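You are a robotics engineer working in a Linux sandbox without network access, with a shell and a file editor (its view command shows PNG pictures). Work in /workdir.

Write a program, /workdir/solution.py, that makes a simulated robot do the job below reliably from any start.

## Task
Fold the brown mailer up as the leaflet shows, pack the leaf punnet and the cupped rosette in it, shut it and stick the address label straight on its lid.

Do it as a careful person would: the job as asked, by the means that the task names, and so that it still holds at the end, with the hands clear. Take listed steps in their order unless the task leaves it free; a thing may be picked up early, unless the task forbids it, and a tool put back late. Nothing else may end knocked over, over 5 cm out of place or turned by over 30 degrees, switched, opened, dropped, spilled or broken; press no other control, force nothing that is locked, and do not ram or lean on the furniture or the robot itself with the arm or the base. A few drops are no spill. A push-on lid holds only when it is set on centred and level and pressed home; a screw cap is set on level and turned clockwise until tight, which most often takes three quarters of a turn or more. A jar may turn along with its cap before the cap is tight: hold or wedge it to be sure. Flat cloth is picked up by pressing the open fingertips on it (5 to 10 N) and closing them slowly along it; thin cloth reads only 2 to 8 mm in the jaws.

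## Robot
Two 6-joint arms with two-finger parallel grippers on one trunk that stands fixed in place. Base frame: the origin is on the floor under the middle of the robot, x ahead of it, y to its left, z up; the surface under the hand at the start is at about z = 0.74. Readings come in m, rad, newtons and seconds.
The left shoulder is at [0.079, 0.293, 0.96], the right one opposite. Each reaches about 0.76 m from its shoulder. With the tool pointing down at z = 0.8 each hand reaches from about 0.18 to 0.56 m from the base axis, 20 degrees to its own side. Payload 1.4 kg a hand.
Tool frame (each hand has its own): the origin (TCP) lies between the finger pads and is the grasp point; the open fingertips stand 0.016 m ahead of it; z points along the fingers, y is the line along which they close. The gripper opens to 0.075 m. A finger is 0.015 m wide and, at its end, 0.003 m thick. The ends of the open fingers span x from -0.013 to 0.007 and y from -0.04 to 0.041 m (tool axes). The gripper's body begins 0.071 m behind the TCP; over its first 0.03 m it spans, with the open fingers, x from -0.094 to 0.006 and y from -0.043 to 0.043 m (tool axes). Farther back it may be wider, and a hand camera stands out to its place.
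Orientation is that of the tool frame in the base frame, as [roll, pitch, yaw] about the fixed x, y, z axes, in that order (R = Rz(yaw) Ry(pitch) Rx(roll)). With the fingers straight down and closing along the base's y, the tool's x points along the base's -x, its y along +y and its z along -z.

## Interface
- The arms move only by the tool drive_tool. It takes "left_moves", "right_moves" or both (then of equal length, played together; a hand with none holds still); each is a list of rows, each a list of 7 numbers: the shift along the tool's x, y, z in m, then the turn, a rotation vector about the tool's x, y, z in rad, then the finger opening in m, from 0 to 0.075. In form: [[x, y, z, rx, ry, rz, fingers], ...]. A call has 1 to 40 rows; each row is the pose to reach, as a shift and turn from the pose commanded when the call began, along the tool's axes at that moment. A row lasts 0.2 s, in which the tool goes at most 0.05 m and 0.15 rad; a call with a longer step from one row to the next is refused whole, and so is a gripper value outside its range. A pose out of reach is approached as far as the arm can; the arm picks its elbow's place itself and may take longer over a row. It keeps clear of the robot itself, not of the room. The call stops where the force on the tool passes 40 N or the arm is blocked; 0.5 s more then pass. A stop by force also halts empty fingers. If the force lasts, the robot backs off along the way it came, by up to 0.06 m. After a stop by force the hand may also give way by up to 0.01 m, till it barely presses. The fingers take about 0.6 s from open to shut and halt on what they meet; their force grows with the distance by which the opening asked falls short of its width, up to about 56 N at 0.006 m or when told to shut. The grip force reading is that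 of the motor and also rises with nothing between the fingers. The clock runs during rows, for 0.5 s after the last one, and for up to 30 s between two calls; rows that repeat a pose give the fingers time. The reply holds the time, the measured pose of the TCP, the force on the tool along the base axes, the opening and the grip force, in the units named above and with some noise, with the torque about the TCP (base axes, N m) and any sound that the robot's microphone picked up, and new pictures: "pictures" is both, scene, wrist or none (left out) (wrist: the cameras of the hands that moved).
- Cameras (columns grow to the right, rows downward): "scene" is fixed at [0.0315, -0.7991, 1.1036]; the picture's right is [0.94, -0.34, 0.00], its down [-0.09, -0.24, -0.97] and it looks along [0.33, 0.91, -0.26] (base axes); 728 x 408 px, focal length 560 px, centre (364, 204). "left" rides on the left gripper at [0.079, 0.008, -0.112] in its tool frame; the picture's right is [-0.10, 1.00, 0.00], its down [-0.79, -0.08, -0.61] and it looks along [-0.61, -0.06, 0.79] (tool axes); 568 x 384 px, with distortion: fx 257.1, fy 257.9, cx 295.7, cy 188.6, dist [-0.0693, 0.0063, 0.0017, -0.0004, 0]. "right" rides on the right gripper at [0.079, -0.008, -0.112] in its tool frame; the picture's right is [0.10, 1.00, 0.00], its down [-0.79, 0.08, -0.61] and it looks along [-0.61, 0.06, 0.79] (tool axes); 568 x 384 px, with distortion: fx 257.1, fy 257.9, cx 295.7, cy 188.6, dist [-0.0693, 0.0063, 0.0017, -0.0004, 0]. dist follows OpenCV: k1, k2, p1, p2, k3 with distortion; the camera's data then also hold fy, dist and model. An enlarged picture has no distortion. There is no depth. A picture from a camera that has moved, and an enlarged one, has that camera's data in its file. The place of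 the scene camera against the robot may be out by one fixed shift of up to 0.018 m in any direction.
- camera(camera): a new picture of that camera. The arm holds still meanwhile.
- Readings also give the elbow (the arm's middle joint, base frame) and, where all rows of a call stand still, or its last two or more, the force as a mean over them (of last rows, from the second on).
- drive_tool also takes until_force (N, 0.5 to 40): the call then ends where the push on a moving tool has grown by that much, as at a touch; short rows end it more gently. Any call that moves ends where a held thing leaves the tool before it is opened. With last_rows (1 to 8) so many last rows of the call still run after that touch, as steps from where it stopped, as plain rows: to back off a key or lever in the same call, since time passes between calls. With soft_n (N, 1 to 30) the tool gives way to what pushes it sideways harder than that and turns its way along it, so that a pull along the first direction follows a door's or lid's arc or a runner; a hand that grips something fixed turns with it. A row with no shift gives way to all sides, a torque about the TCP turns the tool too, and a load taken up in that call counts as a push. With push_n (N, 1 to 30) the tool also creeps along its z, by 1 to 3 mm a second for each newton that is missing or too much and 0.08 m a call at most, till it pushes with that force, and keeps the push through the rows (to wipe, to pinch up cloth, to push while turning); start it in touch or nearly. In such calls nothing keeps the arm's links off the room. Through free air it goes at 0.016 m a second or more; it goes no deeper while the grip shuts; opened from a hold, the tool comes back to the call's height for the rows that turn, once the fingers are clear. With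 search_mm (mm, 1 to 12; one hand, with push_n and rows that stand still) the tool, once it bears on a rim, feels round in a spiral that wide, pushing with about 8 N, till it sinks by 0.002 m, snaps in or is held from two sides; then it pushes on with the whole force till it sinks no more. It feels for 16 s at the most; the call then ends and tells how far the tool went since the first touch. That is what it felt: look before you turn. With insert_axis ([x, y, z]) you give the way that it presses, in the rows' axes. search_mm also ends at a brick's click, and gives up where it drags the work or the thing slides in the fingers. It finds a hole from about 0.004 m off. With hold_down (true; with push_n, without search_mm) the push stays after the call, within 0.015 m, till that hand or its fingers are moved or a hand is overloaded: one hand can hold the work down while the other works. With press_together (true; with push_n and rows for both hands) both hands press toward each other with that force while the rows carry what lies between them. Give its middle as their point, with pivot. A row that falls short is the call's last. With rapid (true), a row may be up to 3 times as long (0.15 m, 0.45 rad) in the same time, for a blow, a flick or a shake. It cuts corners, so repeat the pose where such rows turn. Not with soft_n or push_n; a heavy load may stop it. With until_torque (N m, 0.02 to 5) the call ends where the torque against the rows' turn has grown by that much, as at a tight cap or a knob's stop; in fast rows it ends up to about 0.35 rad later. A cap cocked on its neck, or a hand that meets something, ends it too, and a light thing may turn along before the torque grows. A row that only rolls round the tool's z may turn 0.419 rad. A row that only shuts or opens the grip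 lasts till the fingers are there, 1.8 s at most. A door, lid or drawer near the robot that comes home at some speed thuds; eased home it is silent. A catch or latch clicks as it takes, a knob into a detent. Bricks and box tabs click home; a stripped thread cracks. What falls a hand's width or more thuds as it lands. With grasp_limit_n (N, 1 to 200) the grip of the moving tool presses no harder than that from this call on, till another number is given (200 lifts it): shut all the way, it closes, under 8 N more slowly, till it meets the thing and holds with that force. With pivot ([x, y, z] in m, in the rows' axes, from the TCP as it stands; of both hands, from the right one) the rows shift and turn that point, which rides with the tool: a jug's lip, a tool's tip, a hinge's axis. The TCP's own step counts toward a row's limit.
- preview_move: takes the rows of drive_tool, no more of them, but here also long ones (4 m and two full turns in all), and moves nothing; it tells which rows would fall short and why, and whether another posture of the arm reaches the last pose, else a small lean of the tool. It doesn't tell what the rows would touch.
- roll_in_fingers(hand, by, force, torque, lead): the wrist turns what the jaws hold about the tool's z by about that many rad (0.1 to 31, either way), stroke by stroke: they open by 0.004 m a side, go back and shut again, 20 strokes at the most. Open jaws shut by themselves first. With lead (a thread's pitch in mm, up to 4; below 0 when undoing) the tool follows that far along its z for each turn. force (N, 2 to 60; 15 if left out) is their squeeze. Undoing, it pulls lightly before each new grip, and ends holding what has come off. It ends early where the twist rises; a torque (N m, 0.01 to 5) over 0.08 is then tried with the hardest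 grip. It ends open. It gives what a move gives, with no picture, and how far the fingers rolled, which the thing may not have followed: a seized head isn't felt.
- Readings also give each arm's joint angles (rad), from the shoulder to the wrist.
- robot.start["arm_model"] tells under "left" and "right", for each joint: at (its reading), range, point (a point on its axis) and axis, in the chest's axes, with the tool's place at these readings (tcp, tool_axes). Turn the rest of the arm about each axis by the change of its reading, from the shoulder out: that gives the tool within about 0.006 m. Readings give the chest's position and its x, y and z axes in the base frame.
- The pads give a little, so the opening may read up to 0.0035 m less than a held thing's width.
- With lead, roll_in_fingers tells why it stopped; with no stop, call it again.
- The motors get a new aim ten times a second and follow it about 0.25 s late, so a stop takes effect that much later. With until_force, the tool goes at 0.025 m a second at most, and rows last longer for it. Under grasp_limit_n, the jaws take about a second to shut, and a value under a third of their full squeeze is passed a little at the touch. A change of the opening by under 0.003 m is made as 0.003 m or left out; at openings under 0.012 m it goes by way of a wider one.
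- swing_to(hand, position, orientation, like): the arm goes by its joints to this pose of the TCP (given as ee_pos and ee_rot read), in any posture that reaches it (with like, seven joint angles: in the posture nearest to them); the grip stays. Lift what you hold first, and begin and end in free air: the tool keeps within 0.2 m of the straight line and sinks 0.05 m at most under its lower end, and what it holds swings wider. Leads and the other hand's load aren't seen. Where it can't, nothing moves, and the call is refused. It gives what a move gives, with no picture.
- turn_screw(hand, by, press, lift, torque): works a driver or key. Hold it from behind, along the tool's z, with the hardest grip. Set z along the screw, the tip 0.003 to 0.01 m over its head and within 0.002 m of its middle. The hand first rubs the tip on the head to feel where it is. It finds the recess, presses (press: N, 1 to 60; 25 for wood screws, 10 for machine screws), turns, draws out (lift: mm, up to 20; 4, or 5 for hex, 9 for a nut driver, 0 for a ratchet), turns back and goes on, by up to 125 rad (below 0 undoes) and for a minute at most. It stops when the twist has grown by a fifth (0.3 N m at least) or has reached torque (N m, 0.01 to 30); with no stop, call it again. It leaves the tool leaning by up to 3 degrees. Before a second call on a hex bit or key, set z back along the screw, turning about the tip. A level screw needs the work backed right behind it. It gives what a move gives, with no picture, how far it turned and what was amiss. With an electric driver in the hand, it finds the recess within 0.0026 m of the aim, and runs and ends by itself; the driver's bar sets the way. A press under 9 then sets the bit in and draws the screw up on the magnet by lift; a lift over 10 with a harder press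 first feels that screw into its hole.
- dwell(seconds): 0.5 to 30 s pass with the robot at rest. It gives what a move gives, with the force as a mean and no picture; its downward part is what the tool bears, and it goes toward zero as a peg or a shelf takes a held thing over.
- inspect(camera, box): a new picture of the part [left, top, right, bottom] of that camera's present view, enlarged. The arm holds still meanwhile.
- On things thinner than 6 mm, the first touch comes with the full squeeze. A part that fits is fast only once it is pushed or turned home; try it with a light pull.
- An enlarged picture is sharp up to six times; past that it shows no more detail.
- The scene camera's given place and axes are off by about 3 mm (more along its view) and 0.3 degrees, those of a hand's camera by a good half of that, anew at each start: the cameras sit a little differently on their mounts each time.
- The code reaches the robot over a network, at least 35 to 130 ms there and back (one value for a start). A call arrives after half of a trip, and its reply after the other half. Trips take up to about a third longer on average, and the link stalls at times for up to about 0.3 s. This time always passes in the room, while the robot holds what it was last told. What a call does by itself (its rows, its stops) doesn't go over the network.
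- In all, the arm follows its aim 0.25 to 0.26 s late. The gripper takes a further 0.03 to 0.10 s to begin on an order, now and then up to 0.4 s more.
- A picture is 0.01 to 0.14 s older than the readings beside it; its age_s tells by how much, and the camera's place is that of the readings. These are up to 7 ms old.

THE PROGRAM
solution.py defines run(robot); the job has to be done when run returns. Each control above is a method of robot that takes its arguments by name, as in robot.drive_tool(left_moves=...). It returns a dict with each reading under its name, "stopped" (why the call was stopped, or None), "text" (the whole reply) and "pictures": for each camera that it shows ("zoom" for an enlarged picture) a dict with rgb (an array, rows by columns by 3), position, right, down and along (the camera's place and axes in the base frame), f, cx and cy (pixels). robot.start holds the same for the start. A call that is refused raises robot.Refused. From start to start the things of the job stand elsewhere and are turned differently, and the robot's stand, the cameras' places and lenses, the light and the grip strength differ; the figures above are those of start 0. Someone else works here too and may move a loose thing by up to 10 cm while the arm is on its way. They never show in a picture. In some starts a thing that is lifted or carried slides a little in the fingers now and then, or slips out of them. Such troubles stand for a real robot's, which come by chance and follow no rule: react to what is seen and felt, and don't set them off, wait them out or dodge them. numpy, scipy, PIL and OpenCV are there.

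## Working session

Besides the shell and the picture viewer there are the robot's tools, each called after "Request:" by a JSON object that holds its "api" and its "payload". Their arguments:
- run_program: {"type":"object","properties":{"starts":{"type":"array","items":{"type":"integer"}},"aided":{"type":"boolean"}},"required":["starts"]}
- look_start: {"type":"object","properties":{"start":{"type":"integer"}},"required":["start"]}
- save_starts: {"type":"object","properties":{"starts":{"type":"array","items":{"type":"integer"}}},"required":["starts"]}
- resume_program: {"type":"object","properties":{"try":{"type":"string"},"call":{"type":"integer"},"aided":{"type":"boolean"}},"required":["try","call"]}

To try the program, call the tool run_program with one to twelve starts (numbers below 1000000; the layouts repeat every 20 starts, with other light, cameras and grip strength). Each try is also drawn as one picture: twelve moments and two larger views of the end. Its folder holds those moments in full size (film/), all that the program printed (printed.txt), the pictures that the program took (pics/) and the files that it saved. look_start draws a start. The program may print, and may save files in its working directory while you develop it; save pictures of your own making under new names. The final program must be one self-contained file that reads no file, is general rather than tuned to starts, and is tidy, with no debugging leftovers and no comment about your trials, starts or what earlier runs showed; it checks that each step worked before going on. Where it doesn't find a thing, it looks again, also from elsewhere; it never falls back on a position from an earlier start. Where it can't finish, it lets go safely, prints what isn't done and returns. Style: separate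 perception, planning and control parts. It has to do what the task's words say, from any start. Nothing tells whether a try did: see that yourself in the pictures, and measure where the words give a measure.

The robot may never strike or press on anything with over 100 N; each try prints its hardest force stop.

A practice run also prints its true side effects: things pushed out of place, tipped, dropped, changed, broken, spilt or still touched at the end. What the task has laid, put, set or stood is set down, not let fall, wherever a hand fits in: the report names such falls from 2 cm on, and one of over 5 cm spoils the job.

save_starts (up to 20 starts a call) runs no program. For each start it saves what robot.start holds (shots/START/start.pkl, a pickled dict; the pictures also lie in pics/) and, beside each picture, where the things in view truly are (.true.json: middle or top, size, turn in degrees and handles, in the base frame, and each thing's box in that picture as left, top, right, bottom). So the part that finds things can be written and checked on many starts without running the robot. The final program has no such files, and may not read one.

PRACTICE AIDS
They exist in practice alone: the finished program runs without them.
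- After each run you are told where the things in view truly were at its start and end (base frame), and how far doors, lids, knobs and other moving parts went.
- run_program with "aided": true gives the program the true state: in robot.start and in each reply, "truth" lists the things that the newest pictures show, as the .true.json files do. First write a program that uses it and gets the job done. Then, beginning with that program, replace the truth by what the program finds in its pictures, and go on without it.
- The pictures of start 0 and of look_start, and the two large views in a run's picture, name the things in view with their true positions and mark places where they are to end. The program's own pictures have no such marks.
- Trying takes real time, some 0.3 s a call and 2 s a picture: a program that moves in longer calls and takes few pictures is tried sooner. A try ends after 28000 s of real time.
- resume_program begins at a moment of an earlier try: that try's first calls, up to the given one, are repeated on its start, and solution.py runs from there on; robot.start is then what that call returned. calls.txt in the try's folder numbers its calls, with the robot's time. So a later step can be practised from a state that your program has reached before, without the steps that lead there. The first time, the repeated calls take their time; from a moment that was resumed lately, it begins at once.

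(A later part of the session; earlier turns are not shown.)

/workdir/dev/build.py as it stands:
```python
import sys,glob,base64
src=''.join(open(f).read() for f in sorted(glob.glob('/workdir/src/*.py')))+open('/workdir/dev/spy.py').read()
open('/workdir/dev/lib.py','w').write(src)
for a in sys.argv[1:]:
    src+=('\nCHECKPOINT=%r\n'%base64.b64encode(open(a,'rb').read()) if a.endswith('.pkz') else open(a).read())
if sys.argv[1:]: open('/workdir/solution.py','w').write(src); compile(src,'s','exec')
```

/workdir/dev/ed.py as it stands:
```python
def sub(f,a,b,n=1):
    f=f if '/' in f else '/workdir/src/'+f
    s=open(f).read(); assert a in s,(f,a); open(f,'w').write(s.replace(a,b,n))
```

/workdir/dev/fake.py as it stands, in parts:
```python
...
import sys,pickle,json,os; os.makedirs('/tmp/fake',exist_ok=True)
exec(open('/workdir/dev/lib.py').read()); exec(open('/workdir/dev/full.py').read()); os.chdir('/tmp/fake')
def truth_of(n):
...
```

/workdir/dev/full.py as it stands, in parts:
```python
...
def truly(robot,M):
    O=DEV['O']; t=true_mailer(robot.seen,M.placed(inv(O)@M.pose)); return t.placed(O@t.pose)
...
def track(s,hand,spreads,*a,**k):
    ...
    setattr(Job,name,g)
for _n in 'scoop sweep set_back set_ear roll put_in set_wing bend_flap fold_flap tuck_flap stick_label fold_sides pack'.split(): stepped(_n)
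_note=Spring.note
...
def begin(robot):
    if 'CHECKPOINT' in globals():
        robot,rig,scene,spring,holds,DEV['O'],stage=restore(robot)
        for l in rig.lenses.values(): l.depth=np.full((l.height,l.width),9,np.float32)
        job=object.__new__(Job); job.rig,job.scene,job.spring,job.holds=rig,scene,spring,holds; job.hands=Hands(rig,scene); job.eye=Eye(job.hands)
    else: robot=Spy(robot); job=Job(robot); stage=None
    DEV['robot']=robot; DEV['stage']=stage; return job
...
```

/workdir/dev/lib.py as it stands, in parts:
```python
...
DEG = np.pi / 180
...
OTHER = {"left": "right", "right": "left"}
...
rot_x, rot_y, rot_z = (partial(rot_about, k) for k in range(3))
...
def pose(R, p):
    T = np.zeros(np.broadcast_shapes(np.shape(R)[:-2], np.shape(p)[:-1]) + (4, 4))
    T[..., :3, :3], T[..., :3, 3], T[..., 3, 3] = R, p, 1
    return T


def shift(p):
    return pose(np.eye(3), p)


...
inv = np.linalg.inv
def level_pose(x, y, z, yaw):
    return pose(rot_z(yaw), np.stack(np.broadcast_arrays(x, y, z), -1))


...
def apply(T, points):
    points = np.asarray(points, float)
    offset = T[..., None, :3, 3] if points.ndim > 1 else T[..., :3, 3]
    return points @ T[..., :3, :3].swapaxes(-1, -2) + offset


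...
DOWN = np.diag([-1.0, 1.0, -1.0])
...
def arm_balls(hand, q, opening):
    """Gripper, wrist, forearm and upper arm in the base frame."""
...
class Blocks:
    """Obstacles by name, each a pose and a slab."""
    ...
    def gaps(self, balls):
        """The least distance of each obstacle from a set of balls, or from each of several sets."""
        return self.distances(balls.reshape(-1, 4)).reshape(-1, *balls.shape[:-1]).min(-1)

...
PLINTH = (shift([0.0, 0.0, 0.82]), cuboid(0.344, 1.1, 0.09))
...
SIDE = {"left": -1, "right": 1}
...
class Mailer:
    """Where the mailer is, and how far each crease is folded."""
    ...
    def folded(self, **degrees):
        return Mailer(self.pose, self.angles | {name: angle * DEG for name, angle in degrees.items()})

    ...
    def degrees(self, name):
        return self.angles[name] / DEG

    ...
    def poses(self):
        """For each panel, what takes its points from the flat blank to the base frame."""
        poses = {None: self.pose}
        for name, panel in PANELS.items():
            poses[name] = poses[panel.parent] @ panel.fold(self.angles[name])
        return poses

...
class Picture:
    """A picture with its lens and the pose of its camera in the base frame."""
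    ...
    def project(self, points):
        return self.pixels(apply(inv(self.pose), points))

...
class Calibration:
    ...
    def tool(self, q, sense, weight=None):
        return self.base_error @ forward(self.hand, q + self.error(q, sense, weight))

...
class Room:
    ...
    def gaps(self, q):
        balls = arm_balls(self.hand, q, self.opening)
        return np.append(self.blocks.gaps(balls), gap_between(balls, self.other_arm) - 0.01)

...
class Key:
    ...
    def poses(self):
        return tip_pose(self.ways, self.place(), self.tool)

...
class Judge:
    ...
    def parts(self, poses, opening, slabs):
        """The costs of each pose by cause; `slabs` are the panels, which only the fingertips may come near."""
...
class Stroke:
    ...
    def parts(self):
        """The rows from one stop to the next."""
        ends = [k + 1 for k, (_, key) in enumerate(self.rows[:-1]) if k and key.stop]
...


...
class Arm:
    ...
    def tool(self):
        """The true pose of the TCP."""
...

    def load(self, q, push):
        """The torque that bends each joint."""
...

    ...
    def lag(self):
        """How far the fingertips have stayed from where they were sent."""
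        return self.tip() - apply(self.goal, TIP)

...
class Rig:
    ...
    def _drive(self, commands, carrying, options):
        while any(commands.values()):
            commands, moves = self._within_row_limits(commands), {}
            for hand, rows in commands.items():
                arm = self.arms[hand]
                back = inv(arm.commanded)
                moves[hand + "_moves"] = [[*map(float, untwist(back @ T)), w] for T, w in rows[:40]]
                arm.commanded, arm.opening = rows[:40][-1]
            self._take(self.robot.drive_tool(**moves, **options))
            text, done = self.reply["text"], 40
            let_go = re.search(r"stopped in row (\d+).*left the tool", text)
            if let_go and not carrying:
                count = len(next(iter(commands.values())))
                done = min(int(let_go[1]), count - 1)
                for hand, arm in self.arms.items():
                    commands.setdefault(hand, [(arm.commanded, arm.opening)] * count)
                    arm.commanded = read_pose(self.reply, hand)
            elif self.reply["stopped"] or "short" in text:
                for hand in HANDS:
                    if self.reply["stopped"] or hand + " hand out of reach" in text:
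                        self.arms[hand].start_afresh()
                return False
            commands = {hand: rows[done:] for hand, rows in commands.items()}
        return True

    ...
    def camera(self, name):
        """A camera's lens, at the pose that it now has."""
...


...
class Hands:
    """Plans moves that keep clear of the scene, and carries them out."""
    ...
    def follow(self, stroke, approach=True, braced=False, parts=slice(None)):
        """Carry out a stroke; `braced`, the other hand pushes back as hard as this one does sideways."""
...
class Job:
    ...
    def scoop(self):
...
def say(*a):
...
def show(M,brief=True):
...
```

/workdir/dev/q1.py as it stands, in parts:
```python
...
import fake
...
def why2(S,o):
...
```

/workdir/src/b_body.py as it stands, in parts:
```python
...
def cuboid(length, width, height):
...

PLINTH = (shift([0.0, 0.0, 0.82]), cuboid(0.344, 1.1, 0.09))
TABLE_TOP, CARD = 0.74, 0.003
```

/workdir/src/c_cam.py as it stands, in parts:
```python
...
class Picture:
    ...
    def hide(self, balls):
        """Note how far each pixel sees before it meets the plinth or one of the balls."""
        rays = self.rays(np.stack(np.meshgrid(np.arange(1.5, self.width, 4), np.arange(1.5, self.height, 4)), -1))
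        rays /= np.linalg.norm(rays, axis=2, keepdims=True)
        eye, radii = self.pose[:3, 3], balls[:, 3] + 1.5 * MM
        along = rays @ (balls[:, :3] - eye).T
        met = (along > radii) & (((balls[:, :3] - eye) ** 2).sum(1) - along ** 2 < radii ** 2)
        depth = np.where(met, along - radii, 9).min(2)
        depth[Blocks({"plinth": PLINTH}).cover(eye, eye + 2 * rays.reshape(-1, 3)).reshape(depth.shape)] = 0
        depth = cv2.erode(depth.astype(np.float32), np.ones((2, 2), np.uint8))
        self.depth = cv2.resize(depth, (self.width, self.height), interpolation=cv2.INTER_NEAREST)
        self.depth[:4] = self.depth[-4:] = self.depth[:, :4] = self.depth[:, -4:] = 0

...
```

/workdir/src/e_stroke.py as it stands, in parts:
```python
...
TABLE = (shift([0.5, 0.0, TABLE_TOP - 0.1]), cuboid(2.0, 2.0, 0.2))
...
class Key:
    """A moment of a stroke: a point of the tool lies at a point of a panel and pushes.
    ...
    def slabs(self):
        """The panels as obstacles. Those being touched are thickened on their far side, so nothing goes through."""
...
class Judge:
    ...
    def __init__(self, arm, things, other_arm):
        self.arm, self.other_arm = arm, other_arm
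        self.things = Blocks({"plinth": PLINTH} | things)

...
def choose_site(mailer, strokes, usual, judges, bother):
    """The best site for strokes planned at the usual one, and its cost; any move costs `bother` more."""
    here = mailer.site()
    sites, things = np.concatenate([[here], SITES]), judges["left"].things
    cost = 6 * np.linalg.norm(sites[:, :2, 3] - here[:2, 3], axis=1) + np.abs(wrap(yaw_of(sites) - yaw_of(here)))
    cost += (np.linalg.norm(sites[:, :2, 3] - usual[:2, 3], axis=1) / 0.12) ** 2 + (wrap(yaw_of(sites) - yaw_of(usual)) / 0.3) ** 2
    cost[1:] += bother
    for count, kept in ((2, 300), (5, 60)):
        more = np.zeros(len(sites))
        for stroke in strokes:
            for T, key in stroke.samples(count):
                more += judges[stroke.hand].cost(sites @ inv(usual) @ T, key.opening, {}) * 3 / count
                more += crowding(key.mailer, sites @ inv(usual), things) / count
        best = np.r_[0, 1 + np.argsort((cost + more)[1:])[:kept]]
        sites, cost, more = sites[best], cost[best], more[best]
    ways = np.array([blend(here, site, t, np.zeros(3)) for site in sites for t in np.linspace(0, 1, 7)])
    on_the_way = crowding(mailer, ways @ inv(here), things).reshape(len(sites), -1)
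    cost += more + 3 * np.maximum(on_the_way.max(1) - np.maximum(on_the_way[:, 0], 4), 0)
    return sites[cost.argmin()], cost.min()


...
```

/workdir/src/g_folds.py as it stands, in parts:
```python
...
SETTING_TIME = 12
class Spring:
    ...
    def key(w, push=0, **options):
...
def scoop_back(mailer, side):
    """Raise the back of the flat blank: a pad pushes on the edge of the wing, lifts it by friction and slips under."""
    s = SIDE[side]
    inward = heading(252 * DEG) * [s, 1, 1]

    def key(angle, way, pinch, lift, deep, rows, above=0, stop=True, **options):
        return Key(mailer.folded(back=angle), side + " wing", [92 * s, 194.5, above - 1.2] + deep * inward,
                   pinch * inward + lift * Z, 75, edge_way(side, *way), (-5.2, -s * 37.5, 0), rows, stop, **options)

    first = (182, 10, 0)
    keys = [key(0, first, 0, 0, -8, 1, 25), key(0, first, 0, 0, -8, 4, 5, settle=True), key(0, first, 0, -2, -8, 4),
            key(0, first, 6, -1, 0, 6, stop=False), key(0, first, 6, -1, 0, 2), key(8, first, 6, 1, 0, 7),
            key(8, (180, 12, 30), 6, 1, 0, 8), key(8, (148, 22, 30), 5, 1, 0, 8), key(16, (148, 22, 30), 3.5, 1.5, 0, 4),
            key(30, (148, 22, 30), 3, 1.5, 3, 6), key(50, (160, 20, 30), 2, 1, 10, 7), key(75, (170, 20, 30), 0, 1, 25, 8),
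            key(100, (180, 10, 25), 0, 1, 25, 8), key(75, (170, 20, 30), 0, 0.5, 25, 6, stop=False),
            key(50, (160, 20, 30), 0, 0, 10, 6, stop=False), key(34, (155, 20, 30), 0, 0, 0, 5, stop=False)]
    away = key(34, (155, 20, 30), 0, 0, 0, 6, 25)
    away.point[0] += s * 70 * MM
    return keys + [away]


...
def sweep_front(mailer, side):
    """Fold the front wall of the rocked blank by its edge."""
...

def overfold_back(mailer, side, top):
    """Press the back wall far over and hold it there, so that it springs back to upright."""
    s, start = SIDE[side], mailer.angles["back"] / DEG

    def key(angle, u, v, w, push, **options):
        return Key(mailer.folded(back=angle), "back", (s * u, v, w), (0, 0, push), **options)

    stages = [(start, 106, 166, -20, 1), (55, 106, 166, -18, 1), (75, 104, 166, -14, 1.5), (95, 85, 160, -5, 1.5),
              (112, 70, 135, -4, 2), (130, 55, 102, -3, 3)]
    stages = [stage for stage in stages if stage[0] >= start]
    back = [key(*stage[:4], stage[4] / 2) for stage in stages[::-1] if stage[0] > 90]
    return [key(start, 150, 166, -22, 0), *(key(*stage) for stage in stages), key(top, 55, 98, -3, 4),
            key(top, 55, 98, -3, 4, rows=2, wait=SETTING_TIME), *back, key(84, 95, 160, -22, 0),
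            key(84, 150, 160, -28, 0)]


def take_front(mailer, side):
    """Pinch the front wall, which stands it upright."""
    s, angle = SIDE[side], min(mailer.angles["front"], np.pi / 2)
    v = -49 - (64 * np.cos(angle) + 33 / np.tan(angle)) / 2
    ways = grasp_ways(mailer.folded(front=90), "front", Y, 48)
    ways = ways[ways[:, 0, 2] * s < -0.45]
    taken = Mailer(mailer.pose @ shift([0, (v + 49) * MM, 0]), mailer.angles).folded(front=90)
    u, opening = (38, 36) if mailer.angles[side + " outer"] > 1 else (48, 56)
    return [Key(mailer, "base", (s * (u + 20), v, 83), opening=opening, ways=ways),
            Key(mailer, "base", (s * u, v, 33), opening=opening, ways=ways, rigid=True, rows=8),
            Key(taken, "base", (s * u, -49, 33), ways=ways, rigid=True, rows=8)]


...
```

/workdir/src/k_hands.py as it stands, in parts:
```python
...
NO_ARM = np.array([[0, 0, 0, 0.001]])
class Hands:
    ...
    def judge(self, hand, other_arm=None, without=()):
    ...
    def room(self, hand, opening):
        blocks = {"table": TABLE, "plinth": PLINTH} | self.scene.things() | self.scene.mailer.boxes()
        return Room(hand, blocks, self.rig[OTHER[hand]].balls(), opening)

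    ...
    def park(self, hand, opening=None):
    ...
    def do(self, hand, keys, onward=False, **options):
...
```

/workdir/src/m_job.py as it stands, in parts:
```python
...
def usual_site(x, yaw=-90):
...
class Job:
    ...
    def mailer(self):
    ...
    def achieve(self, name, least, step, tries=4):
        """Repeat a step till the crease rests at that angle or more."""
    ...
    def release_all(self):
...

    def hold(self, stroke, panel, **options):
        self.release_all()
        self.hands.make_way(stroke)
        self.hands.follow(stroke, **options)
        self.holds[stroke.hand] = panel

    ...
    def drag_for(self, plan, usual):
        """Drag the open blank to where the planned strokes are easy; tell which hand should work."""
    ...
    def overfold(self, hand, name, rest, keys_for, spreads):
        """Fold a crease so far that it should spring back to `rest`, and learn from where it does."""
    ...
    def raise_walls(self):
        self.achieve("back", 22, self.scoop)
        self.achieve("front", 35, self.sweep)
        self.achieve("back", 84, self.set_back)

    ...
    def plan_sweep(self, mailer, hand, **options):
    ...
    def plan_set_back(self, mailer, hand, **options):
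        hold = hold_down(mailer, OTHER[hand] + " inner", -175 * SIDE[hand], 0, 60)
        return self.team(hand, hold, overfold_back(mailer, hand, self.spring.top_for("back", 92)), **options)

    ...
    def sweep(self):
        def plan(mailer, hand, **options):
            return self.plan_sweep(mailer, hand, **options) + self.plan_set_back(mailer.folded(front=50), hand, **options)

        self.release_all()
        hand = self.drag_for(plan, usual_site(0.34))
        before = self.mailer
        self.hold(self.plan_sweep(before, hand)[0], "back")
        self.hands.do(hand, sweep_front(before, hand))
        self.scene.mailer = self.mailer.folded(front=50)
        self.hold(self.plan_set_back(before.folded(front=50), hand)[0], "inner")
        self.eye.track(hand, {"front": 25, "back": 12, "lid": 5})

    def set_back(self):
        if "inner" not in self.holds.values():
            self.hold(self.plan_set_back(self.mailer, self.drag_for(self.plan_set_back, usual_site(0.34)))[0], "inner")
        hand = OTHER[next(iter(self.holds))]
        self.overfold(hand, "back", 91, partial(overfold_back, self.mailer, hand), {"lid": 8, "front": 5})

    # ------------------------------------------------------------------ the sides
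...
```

View /workdir/runs/097_start0/film.png

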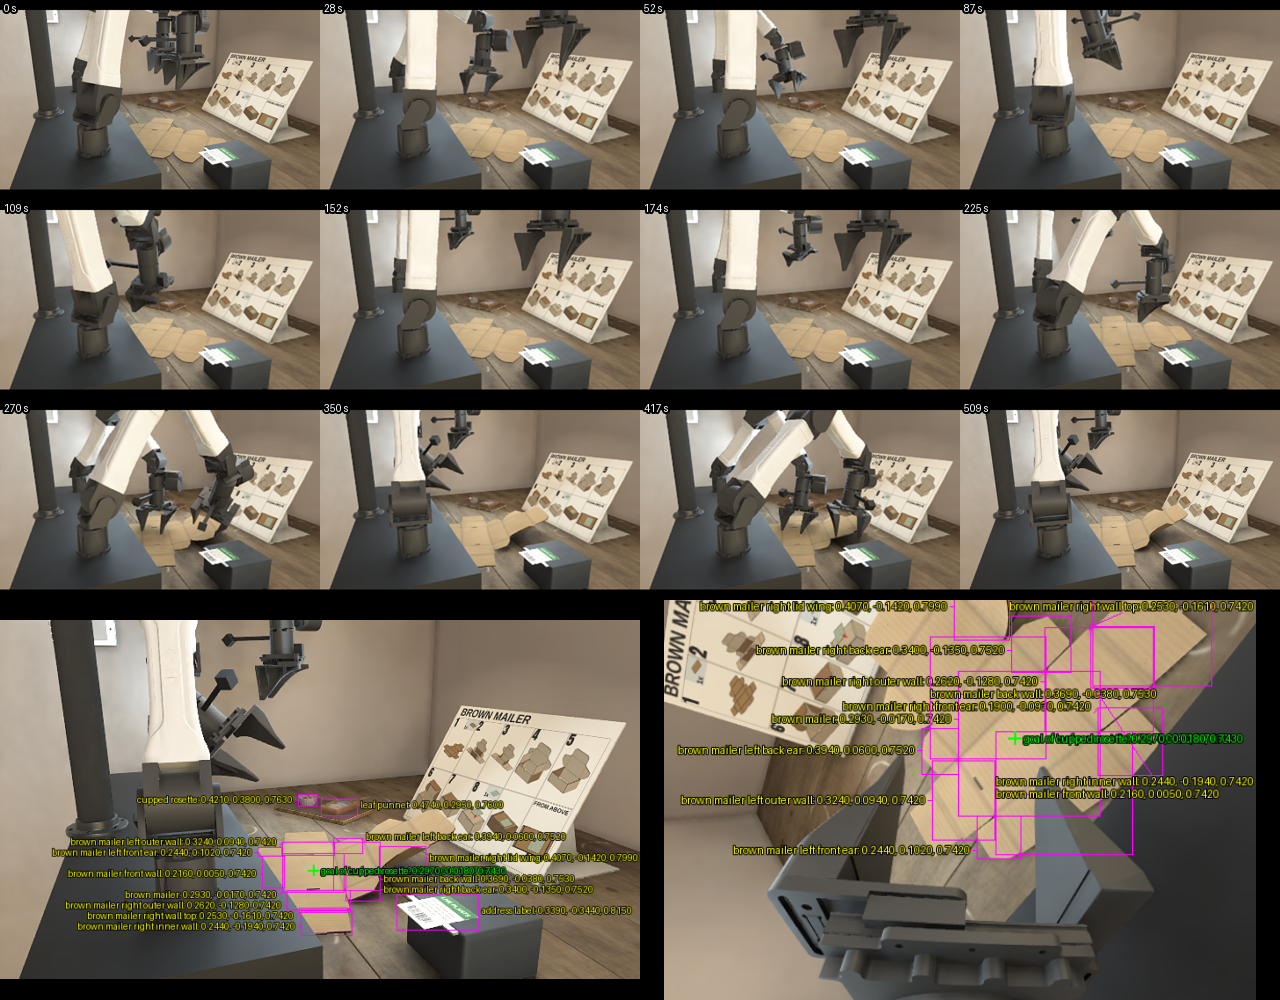

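```bash
cd /workdir/runs/097_start0; awk '/^#(89|9[0-9]|10[0-9]|11[0-3]) /{p=1} /^#114 /{p=0} p' log.txt | grep -E "^#|right_(ee_pos|contact|joint)" | paste - - - - | sed 's/right_//g; s/drive_tool//' | cut -c1-210; grep -c . log.txt; for n in $(seq 1 19); do [ -f /tmp/dry_$n.txt ] && echo $n $(grep -c TROUBLE /tmp/dry_$n.txt) $(grep -E "^done|FAILED" /tmp/dry_$n.txt); done
```

```text
#89  {'moves': 23}	ee_pos: [0.4247, -0.158, 0.7849]	contact_force: [-3.5, -2.4, 1.3]	joint angles: [0.405, 0.866, 0.0, 1.389, 1.012, 1.447, -0.894]
#90  {'moves': 2}	ee_pos: [0.4232, -0.1594, 0.7878]	contact_force: [3.9, 1.3, -1.6]	joint angles: [0.408, 0.859, 0.0, 1.391, 1.023, 1.456, -0.902]
#91  {'moves': 5}	ee_pos: [0.4234, -0.159, 0.766]	contact_force: [0.7, 0.1, 1.5]	joint angles: [0.41, 0.897, 0.0, 1.415, 0.958, 1.457, -0.902]
#92  {'moves': 4}	ee_pos: [0.4244, -0.1581, 0.7616]	contact_force: [0.5, -0.5, 5.3]	joint angles: [0.41, 0.906, 0.0, 1.415, 0.942, 1.457, -0.901]
#93  {'moves': 8}	ee_pos: [0.4147, -0.1508, 0.7635]	contact_force: [8.6, -2.3, 0.8]	joint angles: [0.428, 0.888, 0.0, 1.442, 0.939, 1.438, -0.866]
#94  {'moves': 7}	ee_pos: [0.4133, -0.1505, 0.7835]	contact_force: [5.3, -3.5, -2.3]	joint angles: [0.429, 0.843, 0.0, 1.436, 0.986, 1.436, -0.866]
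#95  {'moves': 8}	ee_pos: [0.412, -0.1583, 0.7813]	contact_force: [6.8, -1.6, 0.0]	joint angles: [0.22, 0.651, 0.0, 1.822, 0.581, 0.988, -0.962]
#96  {'moves': 8}	ee_pos: [0.4213, -0.1424, 0.7873]	contact_force: [6.1, -2.1, -1.0]	joint angles: [0.201, 0.595, 0.0, 1.958, 0.258, 0.974, -0.314]
#97  {'moves': 4}	ee_pos: [0.4166, -0.1407, 0.8074]	contact_force: [6.2, -2.3, -0.8]	joint angles: [0.209, 0.532, 0.0, 1.96, 0.318, 0.981, -0.3]
#98  {'moves': 6}	ee_pos: [0.4034, -0.1365, 0.8378]	contact_force: [5.9, -2.8, -1.0]	joint angles: [0.23, 0.422, 0.0, 1.986, 0.387, 0.993, -0.279]
#99  {'moves': 7}	ee_pos: [0.3702, -0.1327, 0.8697]	contact_force: [4.9, -1.9, 0.0]	joint angles: [0.283, 0.29, 0.0, 2.002, 0.565, 0.997, -0.463]
#100  {'moves': 8}	ee_pos: [0.3237, -0.1238, 0.8815]	contact_force: [7.0, -3.7, -1.0]	joint angles: [0.361, 0.175, 0.0, 2.091, 0.642, 0.99, -0.559]
#101  {'moves': 8}	ee_pos: [0.2554, -0.1064, 0.8801]	contact_force: [2.4, 0.6, -0.1]	joint angles: [0.6, -0.005, 0.0, 2.258, 0.632, 1.131, -0.574]
#102  {'moves': 28}	ee_pos: [0.3662, -0.2068, 0.8659]	contact_force: [2.8, 0.8, -1.7]	joint angles: [0.058, 0.251, 0.0, 2.068, 0.641, 0.955, -0.611]
#103  {'left_moves': 5}	ee_pos: [0.3646, -0.207, 0.8654]	contact_force: [3.1, 1.2, -1.0]	joint angles: [0.058, 0.251, 0.0, 2.07, 0.644, 0.953, -0.616]
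#104  {'left_moves': 4, 'grasp_limit_n': 200}	ee_pos: [0.3645, -0.2071, 0.8654]	contact_force: [3.5, 1.4, -0.5]	joint angles: [0.058, 0.25, 0.0, 2.07, 0.644, 0.953, -0.618]
#105  {'left_moves': 10}	ee_pos: [0.3643, -0.2072, 0.8654]	contact_force: [2.4, -0.9, -0.9]	joint angles: [0.056, 0.25, 0.0, 2.072, 0.646, 0.953, -0.618]
#106  {'left_moves': 32}	ee_pos: [0.364, -0.2072, 0.8655]	contact_force: [2.2, 0.5, -0.6]	joint angles: [0.056, 0.248, 0.0, 2.073, 0.646, 0.953, -0.618]
#107  {'moves': 15}	ee_pos: [0.2558, -0.0548, 0.9809]	contact_force: [0.0, -0.2, -1.3]	joint angles: [1.016, 0.126, 0.0, 1.688, 1.121, 1.761, -0.134]
#108 inspect {'camera': 'right', 'box': 4}	#109 inspect {'camera': 'scene', 'box': 4}	#110  {'moves': 10}	ee_pos: [0.2306, -0.0899, 0.9588]
contact_force: [0.3, 1.6, 1.5]	joint angles: [1.047, -0.264, 0.0, 2.178, 0.768, 1.794, -0.133]	#111 inspect {'camera': 'right', 'box': 4}	#112  {'moves': 24}
ee_pos: [0.1769, -0.0358, 0.9307]	contact_force: [0.1, -0.2, 1.2]	joint angles: [1.716, 0.086, 0.0, 2.318, 0.808, 2.417, -1.648]	#113  {'moves': 28}
ee_pos: [0.3253, -0.3487, 1.0333]	contact_force: [-0.9, 1.6, -1.4]	joint angles: [-0.028, 0.119, 0.0, 1.497, 1.517, 1.655, -0.674]	
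2566
1 0 done sticking the label on
2 0 done sticking the label on
3 0 done sticking the label on
4 0 done sticking the label on
5 0 done sticking the label on
6 0 done sticking the label on
7 1 done sticking the label on
8 0 done sticking the label on
9 0 done sticking the label on
10 0 done sticking the label on
11 0
```

```bash
cd /workdir/dev; cat >> full.py <<'E'
WATCH=False
def follow2(s,stroke,approach=True,braced=False,parts=slice(None)):
    if not WATCH: return follow(s,stroke,approach,braced,parts)
    r=s.rig.robot; P=stroke.parts(); idx=list(range(len(P)))[parts]
    for j in idx:
        (follow if j==0 else _follow)(s,stroke,approach and j==idx[0],braced,slice(j or None,j+1)); k=P[j][-1][1]; a=s.rig[stroke.hand]
        r.seen={}; r.camera(camera='scene'); r.camera(camera=stroke.hand) if WATCH>1 else 0; t=truly(r,k.mailer)
        say('     #%d'%r.calls,(apply(inv(t.poses()[k.panel])@a.tool(),k.tool)*1000).round(0),(k.point*1000).round(0),'lag',(a.lag()@t.pose[:3,:3]*1000).round(0),'w%.0f'%(a.width*1000),show(t))
Hands.follow=follow2
E
cat > r1.py <<'E'
WATCH=1
def run(robot):
    job=begin(robot); job.scoop()
E
python3 build.py full.py r1.py ../runs/097_start0/ck_0068.pkz; ls -la ../solution.py; python3 - <<'E'
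from lib import *
q=np.array([1.716,0.086,2.318,0.808,2.417,-1.648]); b=arm_balls('right',q,.075); d=np.hypot(b[:,0],b[:,1])-b[:,3]; k=np.argsort(d)[:3]; print(b[k]*1000,d[k]*1000,k,len(b)); print(Blocks({'p':PLINTH}).gaps(b[:-5]))
import pickle
for n in (0,5,7):
    s=pickle.load(open(f'../shots/{n}/start.pkl','rb')); p=Picture(s['pictures']['scene']); print(p.pose[:3,3],p.project(np.array([[0,0,.865],[0,0,1.2]])))
E
```

```text
-rw-r--r-- 1 agent agent 154706 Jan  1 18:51 ../solution.py
[[  15.01    7.68 1038.79   40.  ]
 [  13.92   15.11 1003.17   40.  ]
 [  19.37  -22.17 1065.98   40.  ]] [-23.14 -19.45 -10.56] [70 69 72] 84
[0.02]
[ 0.03 -0.8   1.1 ] [[145.25 232.85]
 [117.91 -26.39]]
[ 0.18 -0.04  1.79] [[365.21 353.38]
 [365.94 402.89]]
[0.17 0.29 1.76] [[506.03 304.42]
 [577.78 235.52]]
```

Request:
{"api": "resume_program", "payload": {"try": "097_start0", "call": 68, "aided": true}}

```text
start 0: the program ran to its end; ended at 320 s after 62 calls; force stops 0; side effects: none; picture: runs/098_start0/film.png
truly, at the start (base frame, m): brown mailer middle [0.26, -0.028, 0.741], turned -127.0 degrees; leaf punnet middle [0.474, 0.295, 0.76], turned 32.0 degrees; brown mailer inside top [0.263, -0.03, 0.743], turned -127.0 degrees; cupped rosette middle [0.421, 0.38, 0.763], turned 32.0 degrees; address label middle [0.339, -0.344, 0.815], turned -90.0 degrees; brown mailer back wall middle [0.324, -0.077, 0.741], turned to -0.0 degrees (shut 90.0, open 0.0); brown mailer right back ear middle [0.262, -0.156, 0.741], turned to 0.0 degrees (shut 90.0, open 0.0); brown mailer left inner wall middle [0.371, 0.119, 0.741], turned to -0.0 degrees (shut 90.0, open 0.0); brown mailer lid middle [0.387, -0.124, 0.741], turned to -0.0 degrees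 (shut 90.0, open 0.0); brown mailer right lid wing middle [0.329, -0.2, 0.741], turned to 0.0 degrees (shut 90.0, open 0.0); brown mailer left wall top middle [0.35, 0.092, 0.741], turned to -0.0 degrees (shut 90.0, open 0.0); brown mailer right outer wall middle [0.19, -0.12, 0.741], turned to -0.0 degrees (shut 90.0, open 0.0); brown mailer left outer wall middle [0.329, 0.064, 0.741], turned to -0.0 degrees (shut 90.0, open 0.0); brown mailer left front ear middle [0.258, 0.101, 0.741], turned to -0.0 degrees (shut 90.0, open 0.0); brown mailer tuck flap middle [0.447, -0.17, 0.741], turned to -0.0 degrees (shut 90.0, open 0.0); brown mailer left back ear middle [0.384, 0.005, 0.741], turned to 0.0 degrees (shut 90.0, open 0.0)
truly, at the end (base frame, m): brown mailer middle [0.291, -0.015, 0.742], turned -107.0 degrees; leaf punnet middle [0.474, 0.295, 0.76], turned 32.0 degrees; brown mailer inside top [0.295, -0.017, 0.743], turned -107.0 degrees; cupped rosette middle [0.421, 0.38, 0.763], turned 32.0 degrees; address label middle [0.339, -0.344, 0.815], turned -90.0 degrees; brown mailer front wall middle [0.215, 0.008, 0.742], turned to 0.0 degrees (shut 90.0, open 0.0); brown mailer right front ear middle [0.186, -0.089, 0.742], turned to 0.0 degrees (shut 90.0, open 0.0); brown mailer right outer wall middle [0.257, -0.125, 0.742], turned to 0.0 degrees (shut 90.0, open 0.0); brown mailer right wall top middle [0.247, -0.158, 0.742], turned to -0.0 degrees (shut 90.0, open 0.0); brown mailer left front ear middle [0.246, 0.105, 0.742], turned to 0.0 degrees (shut 90.0, open 0.0); brown mailer right inner wall middle [0.237, -0.191, 0.742], turned to -0.0 degrees (shut 90.0, open 0.0); brown mailer back wall middle [0.367, -0.039, 0.752], turned to 18.4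 degrees (shut 90.0, open 0.0); brown mailer right back ear middle [0.335, -0.135, 0.751], turned to 0.1 degrees (shut 90.0, open 0.0); brown mailer left outer wall middle [0.326, 0.094, 0.742], turned to 0.0 degrees (shut 90.0, open 0.0); brown mailer right lid wing middle [0.403, -0.144, 0.795], turned to 39.7 degrees (shut 90.0, open 0.0); brown mailer left wall top middle [0.336, 0.128, 0.742], turned to -0.1 degrees (shut 90.0, open 0.0)
truly, parts that move: brown mailer back wall turns from 90 (shut) to 0 (open) degrees: -0 at the start, -0 to 56.8 on the way, 18.4 at the end; brown mailer right back ear turns from 90 (shut) to 0 (open) degrees: 0 at the start, 0 to 0.1 on the way, 0.1 at the end; brown mailer left inner wall turns from 90 (shut) to 0 (open) degrees: -0 at the start, -0 to 0.1 on the way, 0.1 at the end; brown mailer lid turns from 90 (shut) to 0 (open) degrees: -0 at the start, -0 to 17.2 on the way, 6.8 at the end; brown mailer right lid wing turns from 90 (shut) to 0 (open) degrees: 0 at the start, 0 to 39.7 on the way, 39.7 at the end; brown mailer left wall top turns from 90 (shut) to 0 (open) degrees: -0 at the start, -0.1 to -0 on the way, -0.1 at the end; brown mailer right outer wall turns from 90 (shut) to 0 (open) degrees: -0 at the start, -0 to -0 on the way, 0 at the end; brown mailer left outer wall turns from 90 (shut) to 0 (open) degrees: -0 at the start, -0 to -0 on the way, 0 at the end
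```

```bash
cd /workdir/runs/098_start0; cut -c1-170 dev.txt; for n in $(seq 11 19); do echo $n $(grep -c TROUBLE /tmp/dry_$n.txt) $(grep -E "^done|FAILED" /tmp/dry_$n.txt); done; for n in $(seq 1 19); do grep -H -E "TROUBLE|cost [0-9][0-9][0-9]|cost [2-9][0-9]" /tmp/dry_$n.txt | cut -c6-150 | head -4; done
```

```text
#68 scoop  t=194
  site (290 40 -85) 4.8
  site (290 -20 -100) 4.3
  #81 track r2 s=0.64  (288 -17 0 -106.3) | -0.8 0.7 -0.6 0.1°   
  site (290 40 -85) 9.3
  site (289 -16 -106) 1.1
  #82 left stroke on base cost 0.1 
     #86 [-25. -12.   2.] [-25. -12.   2.] lag [ 1. -1.  1.] w75  (288 -17 0 -106.3)
  #89 track r2 s=0.63  (288 -17 0 -106.3) | -0.2 0.0 -0.5 0.1°   
  #89 right stroke on right wing cost 11.1 
     #98 [ 92. 204.   3.] [ 94. 202.   4.] lag [-2.  2.  1.] w75  (288 -17 0 -106.3)
     #100 [ 93. 203.  -2.] [ 94. 202.  -1.] lag [-1.  1.  1.] w74  (288 -17 0 -106.3)
     #102 [ 89. 196.  -1.] [ 92. 194.  -1.] lag [-3.  1.  2.] w75  (288 -17 0 -106.3)
     #104 [ 89. 196.  -1.] [ 92. 194.  -1.] lag [-3.  1.  2.] w75 B=6 L=4 (288 -17 0 -106.3)
     #106 [ 88. 194.  -1.] [ 92. 194.  -1.] lag [-3. -1.  2.] w75 B=6 L=5 (288 -17 0 -106.3)
     #108 [ 89. 197.  -2.] [ 92. 194.  -1.] lag [-2.  1.  1.] w75 B=5 L=5 rw=3 (288 -17 0 -106.3)
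     #110 [ 90. 197.  -2.] [ 92. 194.  -1.] lag [-1.  2.  1.] w75 B=11 L=8 rw=8 (288 -17 0 -106.4)
     #112 [ 89. 197.  -3.] [ 91. 192.  -1.] lag [-1.  4.  1.] w75 B=22 L=11 rw=12 (288 -17 0 -106.3)
     #114 [ 88. 193.  -3.] [ 89. 185.  -1.] lag [-0.  9.  0.] w75 B=40 L=11 rw=12 (288 -17 0 -106.3)
     #116 [ 86. 178.  -1.] [ 84. 171.  -1.] lag [ 1. 17. -1.] w75 B=57 L=17 rw=14 (288 -17 0 -106.3)
     #118 [ 79.  73. 119.] [ 84. 171.  -1.] lag [-4.  2.  0.] w75 B=18 (287 -16 0 -107.3)
     #120 [169. 197. -17.] [162. 194.  24.] lag [-1.  3.  0.] w75 B=18 L=7 rw=40 (287 -16 0 -107.3)
  !! 130 None ["right hand out of reach, approached as far as the arm can: row 21 (row 21: the arm would meet the robot's body; short by 0.004 m and 0.052 rad)"]
  #130 track r3 s=0.55 B=18 L=7 rw=40 (287 -16 0 -107.4) | -0.2 0.6 -0.9 0.1° rw-40 L-2 BAD the right arm was stopped on its way
11 4 FAILED in raising the walls Trouble('the front fold did not work')
12 0 done sticking the label on
13 0 done sticking the label on
14 0 done sticking the label on
15 4 FAILED in raising the walls Trouble('the front fold did not work')
16 0 done sticking the label on
17 4 FAILED in raising the walls Trouble('the front fold did not work')
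18 0 done sticking the label on
19 4 FAILED in raising the walls Trouble('the front fold did not work')
dry_4.txt:  #5 left stroke on left wing cost 26.3 {'stretch': 3, 'left wing': 3}
dry_7.txt:  #5 left stroke on left wing cost 38.2 {'stretch': 6, 'left wing': 3}
dry_7.txt:  #112 left stroke on left back ear cost 21.1 {'lid': 4}
dry_7.txt:  #125 left stroke on left inner cost 189.0 {'lid': 28, 'tuck': 6, 'left wing': 28, 'plinth': 106}
dry_7.txt:  TROUBLE the left hand has no room for its next stroke
dry_11.txt:  #46 left stroke on front cost 124.2 {'plinth': 110}
dry_11.txt:  TROUBLE the left hand has no room for its next stroke
dry_11.txt:  #55 right stroke on back cost 180.0 {'stretch': 6, 'base': 20, 'front': 6, 'right outer': 10, 'right front ear': 6}
dry_11.txt:  TROUBLE the right hand has no room for its next stroke
dry_15.txt:  #48 left stroke on front cost 111.9 {'plinth': 105}
dry_15.txt:  TROUBLE the left hand has no room for its next stroke
dry_15.txt:  #54 right stroke on back cost 168.5 {'base': 20, 'front': 6, 'right outer': 10, 'right front ear': 6}
dry_15.txt:  TROUBLE the right hand has no room for its next stroke
dry_17.txt:  #36 left stroke on front cost 114.7 {'plinth': 105}
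dry_17.txt:  TROUBLE the left hand has no room for its next stroke
dry_17.txt:  #42 right stroke on back cost 168.6 {'base': 20, 'front': 6, 'right outer': 10, 'right front ear': 6}
dry_17.txt:  TROUBLE the right hand has no room for its next stroke
dry_19.txt:  #48 left stroke on front cost 116.3 {'plinth': 107}
dry_19.txt:  TROUBLE the left hand has no room for its next stroke
dry_19.txt:  #54 right stroke on back cost 168.5 {'base': 20, 'front': 6, 'right outer': 10, 'right front ear': 6}
dry_19.txt:  TROUBLE the right hand has no room for its next stroke
```

```bash
cd /workdir/dev; python3 - <<'E'
from ed import sub
sub('b_body.py','''PLINTH = (shift([0.0, 0.0, 0.82]), cuboid(0.344, 1.1, 0.09))
''','''PLINTH = (shift([0.0, 0.0, 0.82]), cuboid(0.344, 1.1, 0.09))
TRUNK = {"plinth": PLINTH, "mast": (shift([-0.067, 0.0, 1.4]), cuboid(0.11, 0.11, 1.1))}
''')
sub('e_stroke.py','Blocks({"plinth": PLINTH} | things)','Blocks(TRUNK | things)')
sub('k_hands.py','{"table": TABLE, "plinth": PLINTH} |','{"table": TABLE} | TRUNK |')
sub('c_cam.py','Blocks({"plinth": PLINTH})','Blocks(TRUNK)')
sub('c_cam.py','meets the plinth or','meets the trunk or')
sub('e_stroke.py','((2, 300), (5, 60))','((3, 200), (14, 60))')
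sub('g_folds.py','''key(30, (148, 22, 30), 3, 1.5, 3, 6), key(50, (160, 20, 30), 2, 1, 10, 7), key(75, (170, 20, 30), 0, 1, 25, 8),
            key(100, (180, 10, 25), 0, 1, 25, 8), key(75, (170, 20, 30), 0, 0.5, 25, 6, stop=False),
            key(50, (160, 20, 30), 0, 0, 10, 6, stop=False), key(34, (155, 20, 30), 0, 0, 0, 5, stop=False)]
    away = key(34, (155, 20, 30), 0, 0, 0, 6, 25)''','''key(30, (148, 22, 30), 3, 1.5, 3, 6), key(50, (155, 22, 30), 2, 1, 10, 7),
            key(70, (160, 22, 30), 0.5, 1.2, 20, 8, wait=SETTING_TIME), key(50, (155, 22, 30), 0, 0, 10, 6, stop=False),
            key(24, (150, 22, 30), 0, 0, 0, 6, stop=False)]
    away = key(24, (150, 22, 30), 0, 0, -10, 6, 35)''')
s=open('/workdir/src/g_folds.py').read(); a=s.index('def overfold_back'); b=s.index('def take_front')
s=s[:a]+'''def push_back(mailer, side, top):
    """Fold the raised back wall to `top` and hold it there.

    At first the fingers' straight edge pushes on the lid's corner, as the wing would give way; then their tips move
    down to the wall itself.
    """
    s, start, lid = SIDE[side], mailer.degrees("back"), mailer.degrees("lid")
    ways = [rot_x(-lean * DEG) @ rot_y(s * bow * DEG) @ rot_z(np.pi / 2 + s * skew * DEG) @ DOWN
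            for lean in range(0, 31, 5) for bow in range(20, 41, 5) for skew in range(-20, 21, 10)]

    def corner(angle, u, v, deep, push=0, **options):
        bent = mailer.folded(back=angle, lid=max(lid, 9 * (push > 0)))
        return Key(bent, "lid", (s * u, v, 0), (-0.4 * s * push, -0.4 * push, push), 0, ways, (5, 0, -deep), **options)

    def behind(angle, u, v, w, push=0, **options):
        return Key(mailer.folded(back=angle), "back", (s * u, v, w), (0, 0, push), **options)

    if start < 70:
        deep = min(20, 2.3 * start)
        keys = [corner(start, 95, 220, -25), corner(start, 92, 214, deep, settle=True), corner(start, 79, 207, deep, stop=True),
                *(corner(angle, 79, 203, 26, 1.5, rows=5, stop=True) for angle in (35, 50, 65, 80) if start + 8 < angle <= top)]
    else:
        keys = [behind(start, 130, 166, -30), behind(start, 80, 166, -14)]
    if top < 90:
        keys[-1].wait = SETTING_TIME
        return keys + [corner(28, 82, 207, 20), corner(28, 95, 220, 20), corner(28, 100, 220, -30)]
    stages = [(95, 76, 170, -4, 1.5), (112, 66, 135, -4, 2), (130, 55, 102, -3, 3)]
    return [*keys, *(behind(*stage, stop=True) for stage in stages), behind(top, 55, 98, -3, 4),
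            behind(top, 55, 98, -3, 4, rows=2, wait=SETTING_TIME), *(behind(*stage[:4], stage[4] / 2) for stage in stages[::-1]),
            behind(84, 95, 160, -22), behind(84, 150, 160, -28)]


'''+s[b:]
open('/workdir/src/g_folds.py','w').write(s)
sub('m_job.py','overfold_back','push_back',9)
sub('m_job.py','''        self.achieve("back", 22, self.scoop)
''','''        self.achieve("back", 8, self.scoop)
        self.achieve("back", 20, self.lift_back)
''')
sub('m_job.py','''        self.release_all()
        self.hands.park(OTHER[hand])
        self.eye.track(hand, {"back": 20, "lid": 8})
''','''        self.eye.track(hand, {"back": 12, "lid": 8, hand + " wing": 15})

    def lift_back(self):
        hand = self.hold_flat()
        self.hands.do(hand, push_back(self.mailer, hand, 65))
        self.eye.track(hand, {"back": 12, "lid": 8, hand + " wing": 8})
''')
sub('m_job.py','''    def set_back(self):
        if "inner" not in self.holds.values():
            self.hold(self.plan_set_back(self.mailer, self.drag_for(self.plan_set_back, usual_site(0.34)))[0], "inner")
        hand = OTHER[next(iter(self.holds))]
        self.overfold(hand, "back", 91, partial(push_back, self.mailer, hand), {"lid": 8, "front": 5})
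''','''    def hold_flat(self):
        """Have one hand press the blank down by a side flap; tell the other hand."""
        if "inner" not in self.holds.values():
            self.release_all()
            self.hold(self.plan_set_back(self.mailer, self.drag_for(self.plan_set_back, usual_site(0.33)))[0], "inner")
        return OTHER[next(iter(self.holds))]

    def set_back(self):
        hand = self.hold_flat()
        self.overfold(hand, "back", 91, partial(push_back, self.mailer, hand), {"lid": 8, "front": 5, hand + " wing": 8})
''')
sub('m_job.py','''        self.hold(self.plan_sweep(before, hand)[0], "back")
        self.hands.do(hand, sweep_front(before, hand))
        self.scene.mailer = self.mailer.folded(front=50)
        self.hold(self.plan_set_back(before.folded(front=50), hand)[0], "inner")
        self.eye.track(hand, {"front": 25, "back": 12, "lid": 5})
''','''        try:
            self.hold(self.plan_sweep(before, hand)[0], "back")
            self.hands.do(hand, sweep_front(before, hand))
        finally:
            self.scene.mailer = self.mailer.folded(front=50)
            self.hold(self.plan_set_back(before.folded(front=50), hand)[0], "inner")
        self.eye.track(hand, {"front": 25, "back": 12, "lid": 5})
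''')
sub('m_job.py','''    def hold(self, stroke, panel, **options):
        self.release_all()
''','''    def hold(self, stroke, panel, **options):
        self.release_all()
''')
sub('/workdir/dev/full.py',"'scoop sweep","'scoop lift_back sweep")
E
cat > q2.py <<'E'
from q1 import *
for x,y,yaw in ((.34,0,-90),(.32,-.04,-95),(.30,0,-90),(.36,0,-90)):
    M=Mailer(level_pose(x,y,.7415,yaw*DEG)).folded(back=20,lid=6,front=50)
    for h in ('right',):
        a,b=job.plan_set_back(M,h); print(x,y,yaw,h,'%.0f %.0f'%(a.cost,b.cost),why2(b,NO_ARM),len(b.rows))
        if x==.34:
            for P in b.parts():
                T,k=P[-1]; R=M.pose[:3,:3].T@T[:3,:3]; print('   ',k.panel,round(k.mailer.degrees('back')),R[:,2].round(2),R[:,0].round(2),{n:round(float(c[0]),1) for n,c in H.judge(h,NO_ARM).parts(T[None],0,k.slabs()).items() if c[0]>.3})
E
python3 build.py; python3 q2.py
```

```text
0.34 0 -90 right 0 131 {'joints': 104, 'stretch': 11, 'right wing': 19} 72
    lid 20 [-0.64 -0.   -0.77] [-0.26 -0.94  0.22] {'stretch': 6.9}
    lid 20 [-0.64 -0.   -0.77] [-0.26 -0.94  0.22] {'stretch': 5.1}
    lid 35 [-0.64 -0.   -0.77] [-0.26 -0.94  0.22] {'stretch': 1.3}
    lid 50 [-0.64 -0.   -0.77] [-0.26 -0.94  0.22] {}
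    lid 65 [-0.5  -0.   -0.87] [-0.15 -0.98  0.09] {}
    lid 80 [-0.34  0.   -0.94] [-0.16 -0.98  0.06] {}
    back 95 [-0.3  -0.11 -0.95] [-0.23 -0.96  0.19] {}
    back 112 [-0.12 -0.16 -0.98] [-0.25 -0.95  0.18] {}
    back 130 [-0.12 -0.16 -0.98] [-0.25 -0.95  0.18] {}
    back 146 [-0.12 -0.16 -0.98] [-0.25 -0.95  0.18] {}
    back 84 [ 0.  0. -1.] [-0.5  -0.87  0.  ] {}
0.32 -0.04 -95 right 0 3 {'lid': 1, 'tuck': 2, 'right wing': 18} 72
0.3 0 -90 right 0 4 {'stretch': 1, 'lid': 1, 'tuck': 2, 'right wing': 18} 72
0.36 0 -90 right 0 518 {'joints': 117, 'stretch': 19, 'tuck': 2, 'right wing': 19} 72
```

```bash
cd /workdir/dev; python3 - <<'E'
from ed import sub
sub('g_folds.py','for lean in range(0, 31, 5) for bow','for lean in range(-10, 31, 5) for bow')
sub('m_job.py','''        if "inner" not in self.holds.values():
            self.release_all()
            self.hold(self.plan_set_back(self.mailer, self.drag_for(self.plan_set_back, usual_site(0.33)))[0], "inner")
        return OTHER[next(iter(self.holds))]
''','''        for holder, panel in self.holds.items():
            if panel == "inner" and self.plan_set_back(self.mailer, OTHER[holder])[1].cost < 12:
                return OTHER[holder]
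        self.release_all()
        hand = self.drag_for(self.plan_set_back, usual_site(0.31))
        self.hold(self.plan_set_back(self.mailer, hand)[0], "inner")
        return hand
''')
sub('m_job.py','self.drag_for(plan, usual_site(0.34))','self.drag_for(plan, usual_site(0.33))')
E
cat > q2.py <<'E'
from q1 import *
for x,y,yaw in ((.33,0,-90),(.31,0,-90)):
    M=Mailer(level_pose(x,y,.7415,yaw*DEG)).folded(back=20,lid=6,front=50)
    for h in ('right',):
        a,b=job.plan_set_back(M,h); print(x,y,yaw,h,'%.0f %.0f'%(a.cost,b.cost),why2(b,NO_ARM),len(b.rows))
        for j,(T,k) in enumerate(b.rows):
            R=M.pose[:3,:3].T@T[:3,:3]; c={n:round(float(c[0]),1) for n,c in H.judge(h,NO_ARM).parts(T[None],0,k.slabs()).items() if c[0]>2.5}
            if c or j==5: print('   ',j,k.panel,round(k.mailer.degrees('back')),(k.point*1000).round(),R[:,2].round(2),c)
E
python3 build.py; python3 q2.py
```

```text
0.33 0 -90 right 0 3 {'right wing': 19} 72
    5 lid 22 [ 79. 206.   0.] [-0.62  0.14 -0.77] {}
    26 back 83 [ 78. 195.  11.] [-0.33 -0.02 -0.94] {'right wing': 10.8}
    27 back 86 [ 78. 189.   7.] [-0.33 -0.04 -0.94] {'right wing': 16.5}
    28 back 89 [ 77. 183.   3.] [-0.32 -0.07 -0.95] {'right wing': 18.9}
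0.31 0 -90 right 0 2 {'right wing': 19} 71
    5 lid 25 [ 79. 206.   0.] [-0.47  0.15 -0.87] {}
    25 back 83 [ 78. 195.  11.] [-0.33 -0.02 -0.94] {'right wing': 10.8}
    26 back 86 [ 78. 189.   7.] [-0.33 -0.04 -0.94] {'right wing': 16.5}
    27 back 89 [ 77. 183.   3.] [-0.32 -0.07 -0.95] {'right wing': 18.9}
```

```bash
cd /workdir/dev; cat > r1.py <<'E'
WATCH=1; STOP_AFTER='raising the walls'
E
python3 build.py full.py r1.py ../runs/097_start0/ck_0068.pkz
```

```text
(no output)
```

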